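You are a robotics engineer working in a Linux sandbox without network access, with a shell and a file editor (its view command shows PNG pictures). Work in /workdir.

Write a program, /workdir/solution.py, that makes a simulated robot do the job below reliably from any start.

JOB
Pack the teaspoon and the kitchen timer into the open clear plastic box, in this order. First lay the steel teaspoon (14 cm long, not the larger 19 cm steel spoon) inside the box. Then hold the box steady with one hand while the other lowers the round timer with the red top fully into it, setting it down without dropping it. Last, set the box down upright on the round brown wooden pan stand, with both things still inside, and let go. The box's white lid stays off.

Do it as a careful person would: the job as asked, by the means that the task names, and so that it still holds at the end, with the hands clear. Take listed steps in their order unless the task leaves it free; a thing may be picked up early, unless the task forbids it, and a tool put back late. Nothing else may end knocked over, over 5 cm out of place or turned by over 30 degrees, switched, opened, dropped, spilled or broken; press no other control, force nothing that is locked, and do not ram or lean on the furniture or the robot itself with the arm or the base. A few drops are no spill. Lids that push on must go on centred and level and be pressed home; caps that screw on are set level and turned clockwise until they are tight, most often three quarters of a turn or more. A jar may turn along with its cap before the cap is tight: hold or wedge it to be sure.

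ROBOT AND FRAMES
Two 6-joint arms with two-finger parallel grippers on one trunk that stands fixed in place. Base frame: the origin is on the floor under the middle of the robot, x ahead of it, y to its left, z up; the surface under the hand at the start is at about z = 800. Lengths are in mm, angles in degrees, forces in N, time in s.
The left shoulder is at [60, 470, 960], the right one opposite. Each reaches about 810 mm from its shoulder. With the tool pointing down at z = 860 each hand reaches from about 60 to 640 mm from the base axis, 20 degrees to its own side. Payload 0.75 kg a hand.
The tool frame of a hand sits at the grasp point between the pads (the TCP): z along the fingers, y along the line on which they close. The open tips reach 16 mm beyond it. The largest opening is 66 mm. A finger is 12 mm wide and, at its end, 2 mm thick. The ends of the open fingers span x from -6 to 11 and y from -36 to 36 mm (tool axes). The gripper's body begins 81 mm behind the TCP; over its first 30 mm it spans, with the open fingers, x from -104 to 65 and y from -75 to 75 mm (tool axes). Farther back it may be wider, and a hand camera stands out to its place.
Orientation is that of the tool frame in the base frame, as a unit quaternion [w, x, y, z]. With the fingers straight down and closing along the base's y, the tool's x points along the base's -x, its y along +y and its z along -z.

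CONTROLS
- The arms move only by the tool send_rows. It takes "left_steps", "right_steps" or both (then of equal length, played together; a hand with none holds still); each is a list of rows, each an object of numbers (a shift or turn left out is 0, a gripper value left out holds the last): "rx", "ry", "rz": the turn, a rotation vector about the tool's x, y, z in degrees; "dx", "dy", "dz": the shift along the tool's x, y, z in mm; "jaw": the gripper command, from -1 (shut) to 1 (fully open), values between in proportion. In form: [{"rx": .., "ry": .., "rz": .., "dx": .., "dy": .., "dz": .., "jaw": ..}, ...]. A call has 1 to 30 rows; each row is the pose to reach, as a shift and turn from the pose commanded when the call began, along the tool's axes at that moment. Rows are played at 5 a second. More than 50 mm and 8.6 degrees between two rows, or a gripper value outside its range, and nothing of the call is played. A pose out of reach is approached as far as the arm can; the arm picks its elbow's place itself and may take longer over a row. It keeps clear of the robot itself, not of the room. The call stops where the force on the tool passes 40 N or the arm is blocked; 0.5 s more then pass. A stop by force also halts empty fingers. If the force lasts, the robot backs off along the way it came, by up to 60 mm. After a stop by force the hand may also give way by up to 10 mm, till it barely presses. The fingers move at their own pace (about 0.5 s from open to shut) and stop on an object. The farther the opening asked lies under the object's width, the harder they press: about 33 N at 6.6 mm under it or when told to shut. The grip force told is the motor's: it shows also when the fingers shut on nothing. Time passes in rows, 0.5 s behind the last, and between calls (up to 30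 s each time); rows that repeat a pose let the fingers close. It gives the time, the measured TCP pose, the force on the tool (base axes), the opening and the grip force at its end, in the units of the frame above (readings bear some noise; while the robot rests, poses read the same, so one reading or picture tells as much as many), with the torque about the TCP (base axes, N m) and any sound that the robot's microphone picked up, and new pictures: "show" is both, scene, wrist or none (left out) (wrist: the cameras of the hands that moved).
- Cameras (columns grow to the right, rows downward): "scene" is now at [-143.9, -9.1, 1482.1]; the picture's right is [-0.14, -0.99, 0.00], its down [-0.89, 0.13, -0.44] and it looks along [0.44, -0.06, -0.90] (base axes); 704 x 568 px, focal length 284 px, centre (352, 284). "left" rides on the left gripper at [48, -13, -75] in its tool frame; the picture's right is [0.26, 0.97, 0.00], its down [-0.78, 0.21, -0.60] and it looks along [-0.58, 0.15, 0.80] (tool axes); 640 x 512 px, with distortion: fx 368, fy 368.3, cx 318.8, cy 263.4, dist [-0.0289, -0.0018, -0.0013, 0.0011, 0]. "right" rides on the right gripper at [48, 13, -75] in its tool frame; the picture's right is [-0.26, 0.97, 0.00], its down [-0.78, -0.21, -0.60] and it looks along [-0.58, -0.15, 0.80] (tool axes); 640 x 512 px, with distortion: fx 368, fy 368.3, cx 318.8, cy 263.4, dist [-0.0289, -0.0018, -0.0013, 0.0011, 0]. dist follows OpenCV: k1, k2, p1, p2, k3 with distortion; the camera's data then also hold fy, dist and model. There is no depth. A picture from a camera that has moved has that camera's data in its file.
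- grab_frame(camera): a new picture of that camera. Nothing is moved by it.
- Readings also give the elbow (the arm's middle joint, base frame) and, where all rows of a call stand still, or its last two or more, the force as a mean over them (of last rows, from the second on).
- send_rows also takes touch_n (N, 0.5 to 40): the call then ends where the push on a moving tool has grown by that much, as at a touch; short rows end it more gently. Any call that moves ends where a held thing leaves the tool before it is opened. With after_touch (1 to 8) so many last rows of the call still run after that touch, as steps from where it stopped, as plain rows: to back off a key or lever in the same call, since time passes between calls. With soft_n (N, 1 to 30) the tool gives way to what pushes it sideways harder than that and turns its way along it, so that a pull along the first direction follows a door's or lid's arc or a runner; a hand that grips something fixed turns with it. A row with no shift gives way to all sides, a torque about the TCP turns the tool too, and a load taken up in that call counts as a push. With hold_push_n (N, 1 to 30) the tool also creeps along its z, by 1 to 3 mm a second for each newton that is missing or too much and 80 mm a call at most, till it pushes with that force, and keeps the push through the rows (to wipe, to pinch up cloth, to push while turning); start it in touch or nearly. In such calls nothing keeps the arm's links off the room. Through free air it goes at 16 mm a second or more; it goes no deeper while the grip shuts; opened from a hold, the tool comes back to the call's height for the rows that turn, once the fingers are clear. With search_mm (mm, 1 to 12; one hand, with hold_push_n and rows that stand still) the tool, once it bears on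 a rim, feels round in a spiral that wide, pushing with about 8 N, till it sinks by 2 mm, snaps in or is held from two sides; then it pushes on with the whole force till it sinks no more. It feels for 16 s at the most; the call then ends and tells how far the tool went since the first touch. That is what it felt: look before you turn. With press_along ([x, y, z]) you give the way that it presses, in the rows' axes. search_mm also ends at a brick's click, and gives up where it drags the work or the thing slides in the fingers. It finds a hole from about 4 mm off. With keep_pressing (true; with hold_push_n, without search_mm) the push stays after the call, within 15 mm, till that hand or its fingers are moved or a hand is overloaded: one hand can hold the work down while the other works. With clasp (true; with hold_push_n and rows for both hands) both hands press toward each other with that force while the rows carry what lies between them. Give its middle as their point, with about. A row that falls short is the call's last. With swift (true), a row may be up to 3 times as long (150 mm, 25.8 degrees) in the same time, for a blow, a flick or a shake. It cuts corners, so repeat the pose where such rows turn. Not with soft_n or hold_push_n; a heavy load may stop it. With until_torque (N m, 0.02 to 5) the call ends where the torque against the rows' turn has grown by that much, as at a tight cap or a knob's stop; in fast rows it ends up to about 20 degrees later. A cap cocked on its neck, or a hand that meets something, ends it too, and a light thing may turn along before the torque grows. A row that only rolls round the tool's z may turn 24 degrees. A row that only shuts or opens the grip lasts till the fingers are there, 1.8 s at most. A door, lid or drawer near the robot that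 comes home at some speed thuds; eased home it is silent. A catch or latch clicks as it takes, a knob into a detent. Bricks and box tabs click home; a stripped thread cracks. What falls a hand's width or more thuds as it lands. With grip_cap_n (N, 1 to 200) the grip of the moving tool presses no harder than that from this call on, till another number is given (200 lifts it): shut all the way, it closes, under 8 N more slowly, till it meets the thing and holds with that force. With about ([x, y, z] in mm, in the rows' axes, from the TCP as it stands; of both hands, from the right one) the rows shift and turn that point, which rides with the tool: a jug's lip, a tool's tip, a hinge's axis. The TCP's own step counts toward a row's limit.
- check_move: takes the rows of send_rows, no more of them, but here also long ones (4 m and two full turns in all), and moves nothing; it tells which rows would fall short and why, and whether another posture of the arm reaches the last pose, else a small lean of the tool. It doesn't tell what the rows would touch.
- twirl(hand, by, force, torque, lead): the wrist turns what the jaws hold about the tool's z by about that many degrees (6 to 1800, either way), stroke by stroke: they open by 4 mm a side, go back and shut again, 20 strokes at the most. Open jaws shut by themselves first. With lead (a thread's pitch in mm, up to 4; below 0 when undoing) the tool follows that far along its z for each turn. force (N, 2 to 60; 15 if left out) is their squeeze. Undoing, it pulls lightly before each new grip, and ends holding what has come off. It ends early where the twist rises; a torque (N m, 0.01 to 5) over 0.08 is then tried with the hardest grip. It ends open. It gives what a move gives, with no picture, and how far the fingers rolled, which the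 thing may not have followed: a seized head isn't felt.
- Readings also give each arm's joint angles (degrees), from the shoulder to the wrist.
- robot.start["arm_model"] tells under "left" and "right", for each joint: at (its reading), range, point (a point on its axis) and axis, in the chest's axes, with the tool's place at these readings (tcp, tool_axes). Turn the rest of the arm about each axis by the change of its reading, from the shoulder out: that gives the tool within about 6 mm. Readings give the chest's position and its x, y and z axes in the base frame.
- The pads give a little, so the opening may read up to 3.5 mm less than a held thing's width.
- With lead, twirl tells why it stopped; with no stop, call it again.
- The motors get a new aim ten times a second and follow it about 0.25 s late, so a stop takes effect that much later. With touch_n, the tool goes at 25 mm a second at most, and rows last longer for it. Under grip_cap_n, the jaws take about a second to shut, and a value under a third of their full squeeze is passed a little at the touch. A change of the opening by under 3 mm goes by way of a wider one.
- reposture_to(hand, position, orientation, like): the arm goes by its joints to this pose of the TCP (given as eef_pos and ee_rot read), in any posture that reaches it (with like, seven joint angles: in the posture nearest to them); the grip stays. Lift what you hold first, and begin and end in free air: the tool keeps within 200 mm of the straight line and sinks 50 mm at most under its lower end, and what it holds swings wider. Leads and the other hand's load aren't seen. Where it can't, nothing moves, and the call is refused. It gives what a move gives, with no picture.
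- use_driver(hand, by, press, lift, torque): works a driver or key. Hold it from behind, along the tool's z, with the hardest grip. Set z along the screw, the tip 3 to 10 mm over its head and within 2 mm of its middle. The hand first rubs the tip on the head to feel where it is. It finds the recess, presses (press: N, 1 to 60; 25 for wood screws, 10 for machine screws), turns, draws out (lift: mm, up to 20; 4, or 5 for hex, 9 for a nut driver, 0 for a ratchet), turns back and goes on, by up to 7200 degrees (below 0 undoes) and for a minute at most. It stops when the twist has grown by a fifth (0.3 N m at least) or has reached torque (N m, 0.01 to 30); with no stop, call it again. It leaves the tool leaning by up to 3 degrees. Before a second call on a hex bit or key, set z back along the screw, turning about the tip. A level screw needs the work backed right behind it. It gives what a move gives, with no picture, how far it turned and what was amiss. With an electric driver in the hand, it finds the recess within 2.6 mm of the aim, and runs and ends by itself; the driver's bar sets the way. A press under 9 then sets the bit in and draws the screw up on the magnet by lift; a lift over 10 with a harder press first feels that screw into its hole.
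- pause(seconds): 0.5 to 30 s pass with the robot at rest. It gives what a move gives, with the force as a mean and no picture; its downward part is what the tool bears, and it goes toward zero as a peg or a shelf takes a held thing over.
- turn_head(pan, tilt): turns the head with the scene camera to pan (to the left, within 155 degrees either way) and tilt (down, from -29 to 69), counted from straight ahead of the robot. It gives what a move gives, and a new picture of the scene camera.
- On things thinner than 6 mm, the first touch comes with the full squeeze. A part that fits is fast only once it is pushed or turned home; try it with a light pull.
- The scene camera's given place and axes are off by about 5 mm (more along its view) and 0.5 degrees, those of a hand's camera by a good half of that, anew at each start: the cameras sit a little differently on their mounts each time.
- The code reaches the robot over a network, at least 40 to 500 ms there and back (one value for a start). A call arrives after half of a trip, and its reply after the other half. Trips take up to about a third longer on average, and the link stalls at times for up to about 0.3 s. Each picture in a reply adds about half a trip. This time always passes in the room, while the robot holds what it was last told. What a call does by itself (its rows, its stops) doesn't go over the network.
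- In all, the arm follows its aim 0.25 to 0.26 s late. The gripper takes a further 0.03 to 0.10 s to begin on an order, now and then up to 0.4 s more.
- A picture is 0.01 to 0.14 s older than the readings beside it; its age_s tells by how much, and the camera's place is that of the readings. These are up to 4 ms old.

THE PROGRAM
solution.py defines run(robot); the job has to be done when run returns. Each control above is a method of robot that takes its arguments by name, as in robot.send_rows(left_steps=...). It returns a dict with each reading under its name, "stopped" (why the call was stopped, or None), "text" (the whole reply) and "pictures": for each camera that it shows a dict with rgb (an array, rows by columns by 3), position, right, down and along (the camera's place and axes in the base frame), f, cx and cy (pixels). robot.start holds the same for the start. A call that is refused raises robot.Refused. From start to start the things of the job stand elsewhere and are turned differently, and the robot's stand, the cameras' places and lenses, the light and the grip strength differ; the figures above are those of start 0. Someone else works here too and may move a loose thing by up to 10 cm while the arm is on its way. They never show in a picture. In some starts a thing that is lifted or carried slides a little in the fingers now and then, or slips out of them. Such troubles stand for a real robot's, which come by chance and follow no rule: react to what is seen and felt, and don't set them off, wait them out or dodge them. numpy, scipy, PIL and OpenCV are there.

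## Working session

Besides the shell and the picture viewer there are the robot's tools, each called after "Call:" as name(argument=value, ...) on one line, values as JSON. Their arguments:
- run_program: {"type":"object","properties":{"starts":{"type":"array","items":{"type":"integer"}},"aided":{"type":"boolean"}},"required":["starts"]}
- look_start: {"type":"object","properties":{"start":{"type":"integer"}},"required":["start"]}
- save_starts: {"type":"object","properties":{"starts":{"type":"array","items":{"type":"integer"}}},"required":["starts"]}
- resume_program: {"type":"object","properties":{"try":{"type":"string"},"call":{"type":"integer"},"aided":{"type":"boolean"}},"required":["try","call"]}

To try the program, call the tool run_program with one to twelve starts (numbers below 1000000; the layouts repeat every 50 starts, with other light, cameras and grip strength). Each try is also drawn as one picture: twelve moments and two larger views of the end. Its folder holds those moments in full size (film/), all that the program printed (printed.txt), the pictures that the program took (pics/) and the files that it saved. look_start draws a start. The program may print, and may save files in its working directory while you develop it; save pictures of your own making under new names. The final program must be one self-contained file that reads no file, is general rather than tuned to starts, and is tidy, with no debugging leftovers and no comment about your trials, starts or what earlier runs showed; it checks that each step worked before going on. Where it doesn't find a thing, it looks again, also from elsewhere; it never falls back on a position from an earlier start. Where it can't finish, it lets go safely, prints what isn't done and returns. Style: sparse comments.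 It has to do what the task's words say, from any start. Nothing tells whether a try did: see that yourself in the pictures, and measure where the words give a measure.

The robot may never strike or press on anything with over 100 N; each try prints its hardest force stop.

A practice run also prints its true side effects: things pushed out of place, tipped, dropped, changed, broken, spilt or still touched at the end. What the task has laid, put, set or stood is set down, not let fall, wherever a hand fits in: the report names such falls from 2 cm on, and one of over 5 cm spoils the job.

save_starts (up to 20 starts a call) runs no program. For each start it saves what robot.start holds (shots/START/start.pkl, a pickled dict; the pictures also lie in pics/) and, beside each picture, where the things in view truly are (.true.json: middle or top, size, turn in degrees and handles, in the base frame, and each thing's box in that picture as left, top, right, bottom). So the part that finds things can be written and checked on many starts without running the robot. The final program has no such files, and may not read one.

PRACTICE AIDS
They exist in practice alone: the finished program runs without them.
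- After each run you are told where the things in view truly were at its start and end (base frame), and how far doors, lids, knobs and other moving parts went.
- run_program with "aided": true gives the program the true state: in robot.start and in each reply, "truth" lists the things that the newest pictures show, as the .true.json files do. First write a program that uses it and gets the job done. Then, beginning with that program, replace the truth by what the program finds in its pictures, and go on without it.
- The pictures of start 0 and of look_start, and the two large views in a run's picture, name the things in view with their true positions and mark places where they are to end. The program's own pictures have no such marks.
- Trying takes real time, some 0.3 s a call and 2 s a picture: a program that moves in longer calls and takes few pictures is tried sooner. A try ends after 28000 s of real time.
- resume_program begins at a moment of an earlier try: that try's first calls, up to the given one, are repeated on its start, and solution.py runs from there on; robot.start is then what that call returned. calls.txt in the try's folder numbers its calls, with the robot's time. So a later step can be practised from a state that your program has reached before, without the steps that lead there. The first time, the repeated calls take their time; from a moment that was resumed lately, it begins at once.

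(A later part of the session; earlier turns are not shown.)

Call:
run_program(starts=[26,27,28,29,30,31,32,33,34,36], aided=true)

```text
start 26: the program ran to its end; ended at 183 s after 122 calls; force stops 0; side effects: none; picture: runs/017_start26/film.png
truly, at the start (base frame, mm): teaspoon middle [245.0, 82.0, 807.0], turned -100.0 degrees; food box middle [359.0, -62.0, 830.0], turned -172.0 degrees; kitchen timer middle [364.0, -240.0, 817.0], turned 109.0 degrees; wooden pan stand middle [316.0, 278.0, 807.0], turned 9.0 degrees; dial middle [364.0, -240.0, 848.0], turned to 0.0 degrees (shut 0.0, open 355.0); banana slice middle [542.0, 63.0, 818.0], turned -84.0 degrees; banana slice middle [552.0, 97.0, 818.0], turned 30.0 degrees; banana slice middle [543.0, 61.0, 809.0], turned -76.0 degrees; banana slice middle [546.0, 18.0, 818.0], turned -41.0 degrees; banana slice middle [552.0, 97.0, 809.0], turned 21.0 degrees; banana slice middle [546.0, 19.0, 809.0], turned -35.0 degrees; banana slice middle [577.0, 43.0, 816.0], turned -34.0 degrees; banana slice middle [573.0, 45.0, 808.0], turned -27.0 degrees; kiwi slice middle [593.0, 92.0, 813.0], turned 170.0 degrees; green grape middle [549.0, 248.0, 812.0], turned 82.0 degrees; kiwi slice middle [597.0, 92.0, 807.0], turned 159.0 degrees
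truly, at the end (base frame, mm): teaspoon middle [310.0, 279.0, 824.0], turned 76.0 degrees; food box middle [311.0, 278.0, 843.0], turned -93.0 degrees; kitchen timer middle [313.0, 255.0, 841.0], turned 115.0 degrees; wooden pan stand middle [316.0, 278.0, 806.0], turned 9.0 degrees; dial middle [316.0, 248.0, 871.0], turned to -0.0 degrees (shut 0.0, open 355.0); lid middle [350.0, 549.0, 813.0], turned -90.0 degrees; green grape middle [532.0, 293.0, 812.0], turned -24.0 degrees; left burner knob middle [529.0, -497.0, 856.0], turned to 0.0 degrees (shut 0.0, open 140.0); black grape middle [537.0, 270.0, 812.0], turned -111.0 degrees; orange segment middle [554.0, 312.0, 811.0], turned 95.0 degrees; green grape middle [549.0, 248.0, 812.0], turned 82.0 degrees; orange segment middle [565.0, 263.0, 812.0], turned 141.0 degrees; apple wedge middle [584.0, 326.0, 813.0], turned -82.0 degrees; green grape middle [590.0, 359.0, 812.0], turned -23.0 degrees; black grape middle [566.0, 232.0, 812.0], turned 69.0 degrees; green grape middle [589.0, 278.0, 812.0], turned -51.0 degrees
truly, parts that move: dial turns from 0 (shut) to 355 (open) degrees: 0 at the start, 0 to 0.1 on the way, -0 at the end; left burner knob turns from 0 (shut) to 140 (open) degrees: 0 at the start, 0 to 0 on the way, 0 at the end; kitchen scale tare button slides from 0 (shut) to 2 (open) mm: -0 at the start, -0 to -0 on the way, -0 at the end; top drawer slides from 0 (shut) to 665 (open) mm: 0 at the start, 0 to 0 on the way, 0 at the end
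The box stands on the pan stand with the teaspoon and the timer in it.

start 27: the program ran to its end; ended at 216 s after 118 calls; force stops 0; side effects: none; picture: runs/017_start27/film.png
truly, at the start (base frame, mm): teaspoon middle [356.0, 77.0, 807.0], turned -152.0 degrees; food box middle [391.0, -87.0, 830.0], turned -48.0 degrees; kitchen timer middle [412.0, -290.0, 817.0], turned -144.0 degrees; wooden pan stand middle [336.0, 220.0, 807.0], turned 179.0 degrees; dial middle [412.0, -290.0, 848.0], turned to 0.0 degrees (shut 0.0, open 355.0); banana slice middle [592.0, 13.0, 818.0], turned -84.0 degrees; banana slice middle [602.0, 47.0, 818.0], turned 30.0 degrees; banana slice middle [593.0, 11.0, 809.0], turned -76.0 degrees; black grape middle [587.0, 220.0, 812.0], turned -111.0 degrees; banana slice middle [602.0, 47.0, 809.0], turned 21.0 degrees; banana slice middle [596.0, -32.0, 818.0], turned -41.0 degrees; green grape middle [582.0, 243.0, 812.0], turned -24.0 degrees; green grape middle [599.0, 198.0, 812.0], turned 82.0 degrees
truly, at the end (base frame, mm): teaspoon middle [336.0, 219.0, 824.0], turned 73.0 degrees; food box middle [336.0, 218.0, 843.0], turned -96.0 degrees; kitchen timer middle [336.0, 193.0, 841.0], turned -144.0 degrees; wooden pan stand middle [336.0, 220.0, 806.0], turned 179.0 degrees; dial middle [339.0, 186.0, 870.0], turned to 0.0 degrees (shut 0.0, open 355.0); lid middle [400.0, 499.0, 813.0], turned -90.0 degrees; green grape middle [582.0, 243.0, 812.0], turned -24.0 degrees; black grape middle [587.0, 220.0, 812.0], turned -111.0 degrees; orange segment middle [604.0, 262.0, 811.0], turned 95.0 degrees; left burner knob middle [579.0, -547.0, 856.0], turned to 0.0 degrees (shut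 0.0, open 140.0); green grape middle [599.0, 198.0, 812.0], turned 82.0 degrees; apple wedge middle [634.0, 276.0, 813.0], turned -82.0 degrees; orange segment middle [615.0, 213.0, 812.0], turned 141.0 degrees; green grape middle [639.0, 228.0, 812.0], turned -51.0 degrees; black grape middle [616.0, 182.0, 812.0], turned 69.0 degrees; round cake mould middle [645.0, -235.0, 829.0], turned -90.0 degrees
truly, parts that move: dial turns from 0 (shut) to 355 (open) degrees: 0 at the start, 0 to 0 on the way, 0 at the end; kitchen scale tare button slides from 0 (shut) to 2 (open) mm: -0 at the start, -0 to -0 on the way, -0 at the end; left burner knob turns from 0 (shut) to 140 (open) degrees: 0 at the start, 0 to 0 on the way, 0 at the end; top drawer slides from 0 (shut) to 665 (open) mm: 0 at the start, 0 to 0 on the way, 0 at the end
The box stands on the pan stand with the teaspoon and the timer in it.

start 28: the program ran to its end; ended at 272 s after 167 calls; force stops 0; side effects: none; picture: runs/017_start28/film.png
truly, at the start (base frame, mm): teaspoon middle [332.0, 110.0, 807.0], turned -154.0 degrees; food box middle [361.0, -26.0, 830.0], turned 155.0 degrees; kitchen timer middle [444.0, -203.0, 817.0], turned 179.0 degrees; wooden pan stand middle [381.0, 279.0, 807.0], turned 106.0 degrees; dial middle [444.0, -203.0, 848.0], turned to 0.0 degrees (shut 0.0, open 355.0); banana slice middle [546.0, -32.0, 818.0], turned -41.0 degrees; banana slice middle [546.0, -31.0, 809.0], turned -35.0 degrees; banana slice middle [542.0, 13.0, 818.0], turned -84.0 degrees; black grape middle [537.0, 220.0, 812.0], turned -111.0 degrees; green grape middle [532.0, 243.0, 812.0], turned -24.0 degrees; green grape middle [549.0, 198.0,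 812.0], turned 82.0 degrees; spoilt banana slice middle [584.0, -60.0, 809.0], turned 96.0 degrees; banana slice middle [577.0, -7.0, 816.0], turned -34.0 degrees; black grape middle [566.0, 182.0, 812.0], turned 69.0 degrees; mango cube middle [604.0, -37.0, 825.0], turned -153.0 degrees; banana slice middle [552.0, 47.0, 818.0], turned 30.0 degrees
truly, at the end (base frame, mm): teaspoon middle [371.0, 281.0, 824.0], turned 75.0 degrees; food box middle [373.0, 280.0, 843.0], turned 84.0 degrees; kitchen timer middle [374.0, 257.0, 841.0], turned 178.0 degrees; wooden pan stand middle [381.0, 279.0, 806.0], turned 105.0 degrees; dial middle [377.0, 250.0, 871.0], turned to 0.0 degrees (shut 0.0, open 355.0); lid middle [350.0, 499.0, 813.0], turned -90.0 degrees; green grape middle [532.0, 243.0, 812.0], turned -24.0 degrees; orange segment middle [554.0, 262.0, 811.0], turned 95.0 degrees; black grape middle [537.0, 220.0, 812.0], turned -111.0 degrees; left burner knob middle [529.0, -547.0, 856.0], turned to 0.0 degrees (shut 0.0, open 140.0); green grape middle [590.0, 309.0, 812.0], turned -23.0 degrees; green grape middle [549.0, 198.0, 812.0], turned 82.0 degrees; apple wedge middle [584.0, 276.0, 813.0], turned -82.0 degrees; orange segment middle [565.0, 213.0, 812.0], turned 141.0 degrees; green grape middle [589.0, 228.0, 812.0], turned -51.0 degrees; black grape middle [566.0, 182.0, 812.0], turned 69.0 degrees
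truly, parts that move: dial turns from 0 (shut) to 355 (open) degrees: 0 at the start, 0 to 0.2 on the way, 0 at the end; left burner knob turns from 0 (shut) to 140 (open) degrees: 0 at the start, 0 to 0 on the way, 0 at the end; top drawer slides from 0 (shut) to 665 (open) mm: 0 at the start, 0 to 0 on the way, 0 at the end
Trying again: the left hand stopped: stopped in row 1 (left hand): the held thing left the tool; the commanded pose is now the measured one.
Trying again: the timer is not where it was.
The box stands on the pan stand with the teaspoon and the timer in it.

start 29: the program ran to its end; ended at 240 s after 135 calls; force stops 0; side effects: none; picture: runs/017_start29/film.png
truly, at the start (base frame, mm): teaspoon middle [325.0, 28.0, 807.0], turned -11.0 degrees; food box middle [323.0, -91.0, 830.0], turned 155.0 degrees; kitchen timer middle [332.0, -316.0, 817.0], turned 46.0 degrees; wooden pan stand middle [339.0, 188.0, 807.0], turned 178.0 degrees; dial middle [332.0, -316.0, 848.0], turned to 0.0 degrees (shut 0.0, open 355.0); black grape middle [537.0, 170.0, 812.0], turned -111.0 degrees; green grape middle [549.0, 148.0, 812.0], turned 82.0 degrees; green grape middle [532.0, 193.0, 812.0], turned -24.0 degrees; banana slice middle [552.0, -3.0, 818.0], turned 30.0 degrees; black grape middle [566.0, 132.0, 812.0], turned 69.0 degrees; banana slice middle [542.0, -37.0, 818.0], turned -84.0 degrees; banana slice middle [552.0, -3.0, 809.0], turned 21.0 degrees; orange segment middle [565.0, 163.0, 812.0], turned 141.0 degrees; orange segment middle [554.0, 212.0, 811.0], turned 95.0 degrees; green grape middle [589.0, 178.0, 812.0], turned -51.0 degrees; banana slice middle [546.0, -82.0, 818.0], turned -41.0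 degrees
truly, at the end (base frame, mm): teaspoon middle [332.0, 187.0, 824.0], turned 76.0 degrees; food box middle [332.0, 186.0, 843.0], turned 87.0 degrees; kitchen timer middle [334.0, 162.0, 841.0], turned 40.0 degrees; wooden pan stand middle [339.0, 188.0, 806.0], turned 178.0 degrees; lid middle [350.0, 449.0, 813.0], turned -90.0 degrees; dial middle [338.0, 156.0, 870.0], turned to -0.0 degrees (shut 0.0, open 355.0); green grape middle [532.0, 193.0, 812.0], turned -24.0 degrees; orange segment middle [554.0, 212.0, 811.0], turned 95.0 degrees; black grape middle [537.0, 170.0, 812.0], turned -111.0 degrees; green grape middle [590.0, 259.0, 812.0], turned -23.0 degrees; round cake mould middle [595.0, -285.0, 829.0], turned -90.0 degrees; apple wedge middle [584.0, 226.0, 813.0], turned -82.0 degrees; green grape middle [549.0, 148.0, 812.0], turned 82.0 degrees; left burner knob middle [529.0, -597.0, 856.0], turned to 0.0 degrees (shut 0.0, open 140.0); orange segment middle [565.0, 163.0, 812.0], turned 141.0 degrees; black grape middle [623.0, 258.0, 812.0], turned -6.0 degrees
truly, parts that move: dial turns from 0 (shut) to 355 (open) degrees: 0 at the start, 0 to 0.4 on the way, -0 at the end; left burner knob turns from 0 (shut) to 140 (open) degrees: 0 at the start, 0 to 0 on the way, 0 at the end; top drawer slides from 0 (shut) to 665 (open) mm: 0 at the start, 0 to 0 on the way, 0 at the end
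Trying again: the box is not where it was.
The box stands on the pan stand with the teaspoon and the timer in it.

start 30: the program ran to its end; ended at 211 s after 125 calls; force stops 0; side effects: none; picture: runs/017_start30/film.png
truly, at the start (base frame, mm): teaspoon middle [457.0, 113.0, 807.0], turned 85.0 degrees; food box middle [316.0, 22.0, 830.0], turned -46.0 degrees; kitchen timer middle [438.0, -220.0, 817.0], turned -101.0 degrees; wooden pan stand middle [281.0, 275.0, 807.0], turned 83.0 degrees; dial middle [438.0, -220.0, 848.0], turned to 0.0 degrees (shut 0.0, open 355.0); banana slice middle [546.0, 18.0, 818.0], turned -41.0 degrees; banana slice middle [552.0, 97.0, 818.0], turned 30.0 degrees; banana slice middle [542.0, 63.0, 818.0], turned -84.0 degrees; banana slice middle [552.0, 97.0, 809.0], turned 21.0 degrees; banana slice middle [546.0, 19.0, 809.0], turned -35.0 degrees; black grape middle [537.0, 270.0, 812.0], turned -111.0 degrees; green grape middle [549.0, 248.0, 812.0], turned 82.0 degrees; banana slice middle [543.0, 61.0, 809.0], turned -76.0 degrees; green grape middle [532.0, 293.0, 812.0], turned -24.0 degrees; black grape middle [566.0, 232.0, 812.0], turned 69.0 degrees; round cake mould middle [595.0, -185.0, 829.0], turned -90.0 degrees
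truly, at the end (base frame, mm): teaspoon middle [278.0, 270.0, 824.0], turned 75.0 degrees; food box middle [279.0, 269.0, 843.0], turned -93.0 degrees; kitchen timer middle [280.0, 244.0, 841.0], turned -99.0 degrees; wooden pan stand middle [281.0, 275.0, 806.0], turned 83.0 degrees; dial middle [284.0, 237.0, 870.0], turned to 0.0 degrees (shut 0.0, open 355.0); lid middle [350.0, 549.0, 813.0], turned -90.0 degrees; green grape middle [532.0, 293.0, 812.0], turned -24.0 degrees; left burner knob middle [529.0, -497.0, 856.0], turned to 0.0 degrees (shut 0.0, open 140.0); black grape middle [537.0, 270.0, 812.0], turned -111.0 degrees; orange segment middle [554.0, 312.0, 811.0], turned 95.0 degrees; green grape middle [549.0, 248.0, 812.0], turned 82.0 degrees; orange segment middle [565.0, 263.0, 812.0], turned 141.0 degrees; apple wedge middle [584.0, 326.0, 813.0], turned -82.0 degrees; green grape middle [590.0, 359.0, 812.0], turned -23.0 degrees; black grape middle [566.0, 232.0, 812.0], turned 69.0 degrees; green grape middle [589.0, 278.0, 812.0], turned -51.0 degrees
truly, parts that move: dial turns from 0 (shut) to 355 (open) degrees: 0 at the start, 0 to 0.1 on the way, 0 at the end; kitchen scale tare button slides from 0 (shut) to 2 (open) mm: -0 at the start, -0 to -0 on the way, -0 at the end; left burner knob turns from 0 (shut) to 140 (open) degrees: 0 at the start, 0 to 0 on the way, 0 at the end; top drawer slides from 0 (shut) to 665 (open) mm: 0 at the start, 0 to 0 on the way, 0 at the end
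Trying again: the teaspoon is not where it was.
The box stands on the pan stand with the teaspoon and the timer in it.

start 31: the program ran to its end; ended at 218 s after 119 calls; force stops 0; side effects: none; picture: runs/017_start31/film.png
truly, at the start (base frame, mm): teaspoon middle [409.0, 171.0, 807.0], turned -136.0 degrees; food box middle [408.0, -11.0, 830.0], turned -25.0 degrees; kitchen timer middle [369.0, -169.0, 817.0], turned 6.0 degrees; wooden pan stand middle [390.0, 324.0, 807.0], turned -180.0 degrees; dial middle [369.0, -169.0, 848.0], turned to 0.0 degrees (shut 0.0, open 355.0); banana slice middle [596.0, 18.0, 818.0], turned -41.0 degrees; banana slice middle [596.0, 19.0, 809.0], turned -35.0 degrees; banana slice middle [592.0, 63.0, 818.0], turned -84.0 degrees; banana slice middle [593.0, 61.0, 809.0], turned -76.0 degrees; banana slice middle [602.0, 97.0, 818.0], turned 30.0 degrees; banana slice middle [627.0, 43.0, 816.0], turned -34.0 degrees; spoilt banana slice middle [634.0, -10.0, 809.0], turned 96.0 degrees; banana slice middle [602.0, 96.0, 809.0], turned 21.0 degrees; banana slice middle [623.0, 45.0, 808.0], turned -27.0 degrees; mango cube middle [654.0, 13.0, 825.0], turned -153.0 degrees
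truly, at the end (base frame, mm): teaspoon middle [388.0, 323.0, 824.0], turned 75.0 degrees; food box middle [387.0, 321.0, 843.0], turned -95.0 degrees; kitchen timer middle [387.0, 297.0, 841.0], turned 7.0 degrees; wooden pan stand middle [390.0, 324.0, 806.0], turned -180.0 degrees; dial middle [391.0, 290.0, 870.0], turned to -0.0 degrees (shut 0.0, open 355.0); lid middle [400.0, 549.0, 813.0], turned -90.0 degrees; left burner knob middle [579.0, -497.0, 856.0], turned to 0.0 degrees (shut 0.0, open 140.0); orange segment middle [604.0, 311.0, 811.0], turned 95.0 degrees; green grape middle [599.0, 248.0, 812.0], turned 82.0 degrees; orange segment middle [615.0, 263.0, 812.0], turned 141.0 degrees; apple wedge middle [635.0, 325.0, 813.0], turned -82.0 degrees; steel plate of wedges and grapes middle [655.0, 290.0, 809.0], turned -90.0 degrees; orange segment middle [656.0, 236.0, 811.0], turned 41.0 degrees; round cake mould middle [645.0, -185.0, 829.0], turned -90.0 degrees; apple wedge middle [679.0, 322.0, 812.0], turned -74.0 degrees; apple wedge middle [680.0, 265.0, 814.0], turned 163.0 degrees
truly, parts that move: dial turns from 0 (shut) to 355 (open) degrees: 0 at the start, 0 to 0.1 on the way, -0 at the end; left burner knob turns from 0 (shut) to 140 (open) degrees: 0 at the start, 0 to 0 on the way, 0 at the end; top drawer slides from 0 (shut) to 665 (open) mm: 0 at the start, 0 to 0 on the way, 0 at the end
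The box stands on the pan stand with the teaspoon and the timer in it.

start 32: the program ran to its end; ended at 218 s after 137 calls; force stops 0; side effects: none; picture: runs/017_start32/film.png
truly, at the start (base frame, mm): teaspoon middle [337.0, -14.0, 807.0], turned -117.0 degrees; food box middle [454.0, -145.0, 830.0], turned -179.0 degrees; kitchen timer middle [323.0, -331.0, 817.0], turned 142.0 degrees; wooden pan stand middle [395.0, 214.0, 807.0], turned -7.0 degrees; dial middle [323.0, -331.0, 848.0], turned to 0.0 degrees (shut 0.0, open 355.0); banana slice middle [592.0, -37.0, 818.0], turned -84.0 degrees; banana slice middle [602.0, -3.0, 818.0], turned 30.0 degrees; banana slice middle [593.0, -39.0, 809.0], turned -76.0 degrees; banana slice middle [602.0, -3.0, 809.0], turned 21.0 degrees; banana slice middle [596.0, -82.0, 818.0], turned -41.0 degrees; banana slice middle [596.0, -81.0, 809.0], turned -35.0 degrees; black grape middle [587.0, 170.0, 812.0], turned -111.0 degrees; green grape middle [599.0, 148.0, 812.0], turned 82.0 degrees; green grape middle [582.0, 193.0, 812.0], turned -24.0 degrees; black grape middle [616.0, 132.0, 812.0], turned 69.0 degrees; banana slice middle [627.0, -57.0, 816.0], turned -34.0 degrees
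truly, at the end (base frame, mm): teaspoon middle [389.0, 212.0, 824.0], turned 75.0 degrees; food box middle [390.0, 210.0, 843.0], turned -93.0 degrees; kitchen timer middle [393.0, 186.0, 841.0], turned 142.0 degrees; wooden pan stand middle [395.0, 214.0, 806.0], turned -7.0 degrees; lid middle [400.0, 449.0, 813.0], turned -90.0 degrees; dial middle [396.0, 180.0, 870.0], turned to 0.3 degrees (shut 0.0, open 355.0); orange segment middle [604.0, 212.0, 811.0], turned 95.0 degrees; round cake mould middle [645.0, -285.0, 829.0], turned -90.0 degrees; left burner knob middle [579.0, -597.0, 856.0], turned to 0.0 degrees (shut 0.0, open 140.0); apple wedge middle [634.0, 226.0, 813.0], turned -82.0 degrees; green grape middle [599.0, 148.0, 812.0], turned 82.0 degrees; orange segment middle [615.0, 163.0, 812.0], turned 141.0 degrees; kitchen scale middle [670.0, 470.0, 809.0], turned -90.0 degrees; steel plate of wedges and grapes middle [655.0, 190.0, 809.0], turned -90.0 degrees; banana slice middle [596.0, -82.0, 818.0], turned -41.0 degrees; apple wedge middle [679.0, 223.0, 812.0], turned -74.0 degrees
truly, parts that move: dial turns from 0 (shut) to 355 (open) degrees: 0 at the start, 0 to 0.5 on the way, 0.3 at the end; left burner knob turns from 0 (shut) to 140 (open) degrees: 0 at the start, 0 to 0 on the way, 0 at the end; top drawer slides from 0 (shut) to 665 (open) mm: 0 at the start, 0 to 0 on the way, 0 at the end
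Trying again: the teaspoon is not properly in the fingers.
Trying again: the left hand stopped: stopped in row 1 (left hand): the held thing left the tool; the commanded pose is now the measured one.
The box stands on the pan stand with the teaspoon and the timer in it.

start 33: the program ran to its end; ended at 284 s after 157 calls; force stops 0; side effects: none; picture: runs/017_start33/film.png
truly, at the start (base frame, mm): teaspoon middle [256.0, 105.0, 807.0], turned -72.0 degrees; food box middle [368.0, 45.0, 830.0], turned -101.0 degrees; kitchen timer middle [310.0, -98.0, 817.0], turned 176.0 degrees; wooden pan stand middle [339.0, 347.0, 807.0], turned 91.0 degrees; dial middle [310.0, -98.0, 848.0], turned to 0.0 degrees (shut 0.0, open 355.0); black grape middle [537.0, 270.0, 812.0], turned -111.0 degrees; green grape middle [532.0, 293.0, 812.0], turned -24.0 degrees; green grape middle [549.0, 248.0, 812.0], turned 82.0 degrees; black grape middle [566.0, 232.0, 812.0], turned 69.0 degrees; orange segment middle [565.0, 263.0, 812.0], turned 141.0 degrees; banana slice middle [552.0, 97.0, 818.0], turned 30.0 degrees; orange segment middle [554.0, 311.0, 811.0], turned 95.0 degrees; banana slice middle [552.0, 96.0, 809.0], turned 21.0 degrees; banana slice middle [542.0, 63.0, 818.0], turned -84.0 degrees; banana slice middle [546.0, 18.0, 818.0], turned -41.0 degrees; green grape middle [589.0, 278.0, 812.0], turned -51.0 degrees
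truly, at the end (base frame, mm): teaspoon middle [336.0, 344.0, 824.0], turned 71.0 degrees; food box middle [336.0, 342.0, 843.0], turned -97.0 degrees; kitchen timer middle [336.0, 319.0, 841.0], turned 150.0 degrees; wooden pan stand middle [339.0, 347.0, 806.0], turned 91.0 degrees; dial middle [339.0, 312.0, 870.0], turned to 0.8 degrees (shut 0.0, open 355.0); lid middle [350.0, 549.0, 813.0], turned -90.0 degrees; green grape middle [532.0, 293.0, 812.0], turned -24.0 degrees; left burner knob middle [529.0, -497.0, 856.0], turned to 0.0 degrees (shut 0.0, open 140.0); black grape middle [537.0, 270.0, 812.0], turned -111.0 degrees; orange segment middle [554.0, 311.0, 811.0], turned 95.0 degrees; green grape middle [549.0, 248.0, 812.0], turned 82.0 degrees; orange segment middle [565.0, 263.0, 812.0], turned 141.0 degrees; apple wedge middle [585.0, 325.0, 813.0], turned -82.0 degrees; green grape middle [589.0, 278.0, 812.0], turned -51.0 degrees; steel plate of wedges and grapes middle [605.0, 290.0, 809.0], turned -90.0 degrees; round cake mould middle [595.0, -185.0, 829.0], turned -90.0 degrees
truly, parts that move: dial turns from 0 (shut) to 355 (open) degrees: 0 at the start, 0 to 0.9 on the way, 0.8 at the end; left burner knob turns from 0 (shut) to 140 (open) degrees: 0 at the start, 0 to 0 on the way, 0 at the end; top drawer slides from 0 (shut) to 665 (open) mm: 0 at the start, 0 to 0 on the way, 0 at the end
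Trying again: the teaspoon is not properly in the fingers.
Trying again: the teaspoon is not properly in the fingers.
The box stands on the pan stand with the teaspoon and the timer in it.

start 34: the program ran to its end; ended at 236 s after 132 calls; force stops 0; side effects: none; picture: runs/017_start34/film.png
truly, at the start (base frame, mm): teaspoon middle [441.0, 26.0, 807.0], turned 143.0 degrees; food box middle [340.0, -117.0, 830.0], turned -26.0 degrees; kitchen timer middle [379.0, -302.0, 817.0], turned 95.0 degrees; wooden pan stand middle [344.0, 269.0, 807.0], turned 5.0 degrees; dial middle [379.0, -302.0, 848.0], turned to 0.0 degrees (shut 0.0, open 355.0); black grape middle [587.0, 170.0, 812.0], turned -111.0 degrees; green grape middle [582.0, 193.0, 812.0], turned -24.0 degrees; green grape middle [599.0, 148.0, 812.0], turned 82.0 degrees; banana slice middle [602.0, -3.0, 818.0], turned 30.0 degrees; banana slice middle [592.0, -37.0, 818.0], turned -84.0 degrees; banana slice middle [602.0, -4.0, 809.0], turned 21.0 degrees; banana slice middle [593.0, -39.0, 809.0], turned -76.0 degrees; black grape middle [616.0, 132.0, 812.0], turned 69.0 degrees; orange segment middle [615.0, 163.0, 812.0], turned 141.0 degrees; orange segment middle [604.0, 211.0, 811.0], turned 95.0 degrees; banana slice middle [596.0, -82.0, 818.0], turned -41.0 degrees
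truly, at the end (base frame, mm): teaspoon middle [326.0, 263.0, 824.0], turned 90.0 degrees; food box middle [336.0, 263.0, 843.0], turned -87.0 degrees; kitchen timer middle [338.0, 237.0, 840.0], turned 101.0 degrees; wooden pan stand middle [344.0, 269.0, 806.0], turned 5.0 degrees; dial middle [343.0, 232.0, 870.0], turned to 0.4 degrees (shut 0.0, open 355.0); lid middle [400.0, 449.0, 813.0], turned -90.0 degrees; green grape middle [582.0, 193.0, 812.0], turned -24.0 degrees; orange segment middle [604.0, 211.0, 811.0], turned 95.0 degrees; black grape middle [587.0, 170.0, 812.0], turned -111.0 degrees; round cake mould middle [645.0, -285.0, 829.0], turned -90.0 degrees; left burner knob middle [579.0, -597.0, 856.0], turned to 0.0 degrees (shut 0.0, open 140.0); apple wedge middle [635.0, 225.0, 813.0], turned -82.0 degrees; green grape middle [599.0, 148.0, 812.0], turned 82.0 degrees; orange segment middle [615.0, 163.0, 812.0], turned 141.0 degrees; banana slice middle [596.0, -82.0, 818.0], turned -41.0 degrees; kitchen scale middle [670.0, 470.0, 809.0], turned -90.0 degrees
truly, parts that move: dial turns from 0 (shut) to 355 (open) degrees: 0 at the start, 0 to 0.6 on the way, 0.4 at the end; kitchen scale tare button slides from 0 (shut) to 2 (open) mm: -0 at the start, -0 to -0 on the way, -0 at the end; left burner knob turns from 0 (shut) to 140 (open) degrees: 0 at the start, 0 to 0 on the way, 0 at the end; top drawer slides from 0 (shut) to 665 (open) mm: 0 at the start, 0 to 0 on the way, 0 at the end
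Trying again: the box is not where it was.
The box stands on the pan stand with the teaspoon and the timer in it.

start 36: the program ran to its end; ended at 253 s after 130 calls; force stops 0; side effects: none; picture: runs/017_start36/film.png
truly, at the start (base frame, mm): teaspoon middle [358.0, 60.0, 807.0], turned -1.0 degrees; food box middle [325.0, -80.0, 830.0], turned -19.0 degrees; kitchen timer middle [397.0, -225.0, 817.0], turned -157.0 degrees; wooden pan stand middle [386.0, 239.0, 807.0], turned 85.0 degrees; dial middle [397.0, -225.0, 848.0], turned to 0.0 degrees (shut 0.0, open 355.0); banana slice middle [552.0, 47.0, 818.0], turned 30.0 degrees; banana slice middle [542.0, 13.0, 818.0], turned -84.0 degrees; banana slice middle [552.0, 47.0, 809.0], turned 21.0 degrees; banana slice middle [543.0, 11.0, 809.0], turned -76.0 degrees; green grape middle [549.0, 198.0, 812.0], turned 82.0 degrees; black grape middle [537.0, 220.0, 812.0], turned -111.0 degrees; banana slice middle [546.0, -32.0, 818.0], turned -41.0 degrees; black grape middle [566.0, 182.0, 812.0], turned 69.0 degrees; green grape middle [532.0, 243.0, 812.0], turned -24.0 degrees; banana slice middle [546.0, -31.0, 809.0], turned -35.0 degrees; banana slice middle [577.0, -7.0, 816.0], turned -34.0 degrees
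truly, at the end (base frame, mm): teaspoon middle [387.0, 247.0, 824.0], turned 78.0 degrees; food box middle [385.0, 246.0, 843.0], turned -94.0 degrees; kitchen timer middle [388.0, 222.0, 841.0], turned -157.0 degrees; wooden pan stand middle [386.0, 239.0, 806.0], turned 85.0 degrees; dial middle [390.0, 216.0, 871.0], turned to -0.0 degrees (shut 0.0, open 355.0); lid middle [350.0, 499.0, 813.0], turned -90.0 degrees; green grape middle [532.0, 243.0, 812.0], turned -24.0 degrees; orange segment middle [554.0, 262.0, 811.0], turned 95.0 degrees; black grape middle [537.0, 220.0, 812.0], turned -111.0 degrees; left burner knob middle [529.0, -547.0, 856.0], turned to 0.0 degrees (shut 0.0, open 140.0); green grape middle [590.0, 309.0, 812.0], turned -23.0 degrees; green grape middle [549.0, 198.0, 812.0], turned 82.0 degrees; apple wedge middle [584.0, 276.0, 813.0], turned -82.0 degrees; orange segment middle [565.0, 213.0, 812.0], turned 141.0 degrees; green grape middle [589.0, 228.0, 812.0], turned -51.0 degrees; black grape middle [566.0, 182.0, 812.0], turned 69.0 degrees
truly, parts that move: dial turns from 0 (shut) to 355 (open) degrees: 0 at the start, 0 to 0.1 on the way, -0 at the end; left burner knob turns from 0 (shut) to 140 (open) degrees: 0 at the start, 0 to 0 on the way, 0 at the end; top drawer slides from 0 (shut) to 665 (open) mm: 0 at the start, 0 to 0 on the way, 0 at the end
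The box stands on the pan stand with the teaspoon and the timer in it.
```

```bash
cd /workdir; wc -l src/*.py dev/rec.py; ls runs | tail -15
```

```text
  475 src/a_see.py
  320 src/b_arm.py
  495 src/c_job.py
   63 dev/rec.py
 1353 total
016_start22
016_start23
016_start24
016_start25
016_start35
017_start26
017_start27
017_start28
017_start29
017_start30
017_start31
017_start32
017_start33
017_start34
017_start36
```

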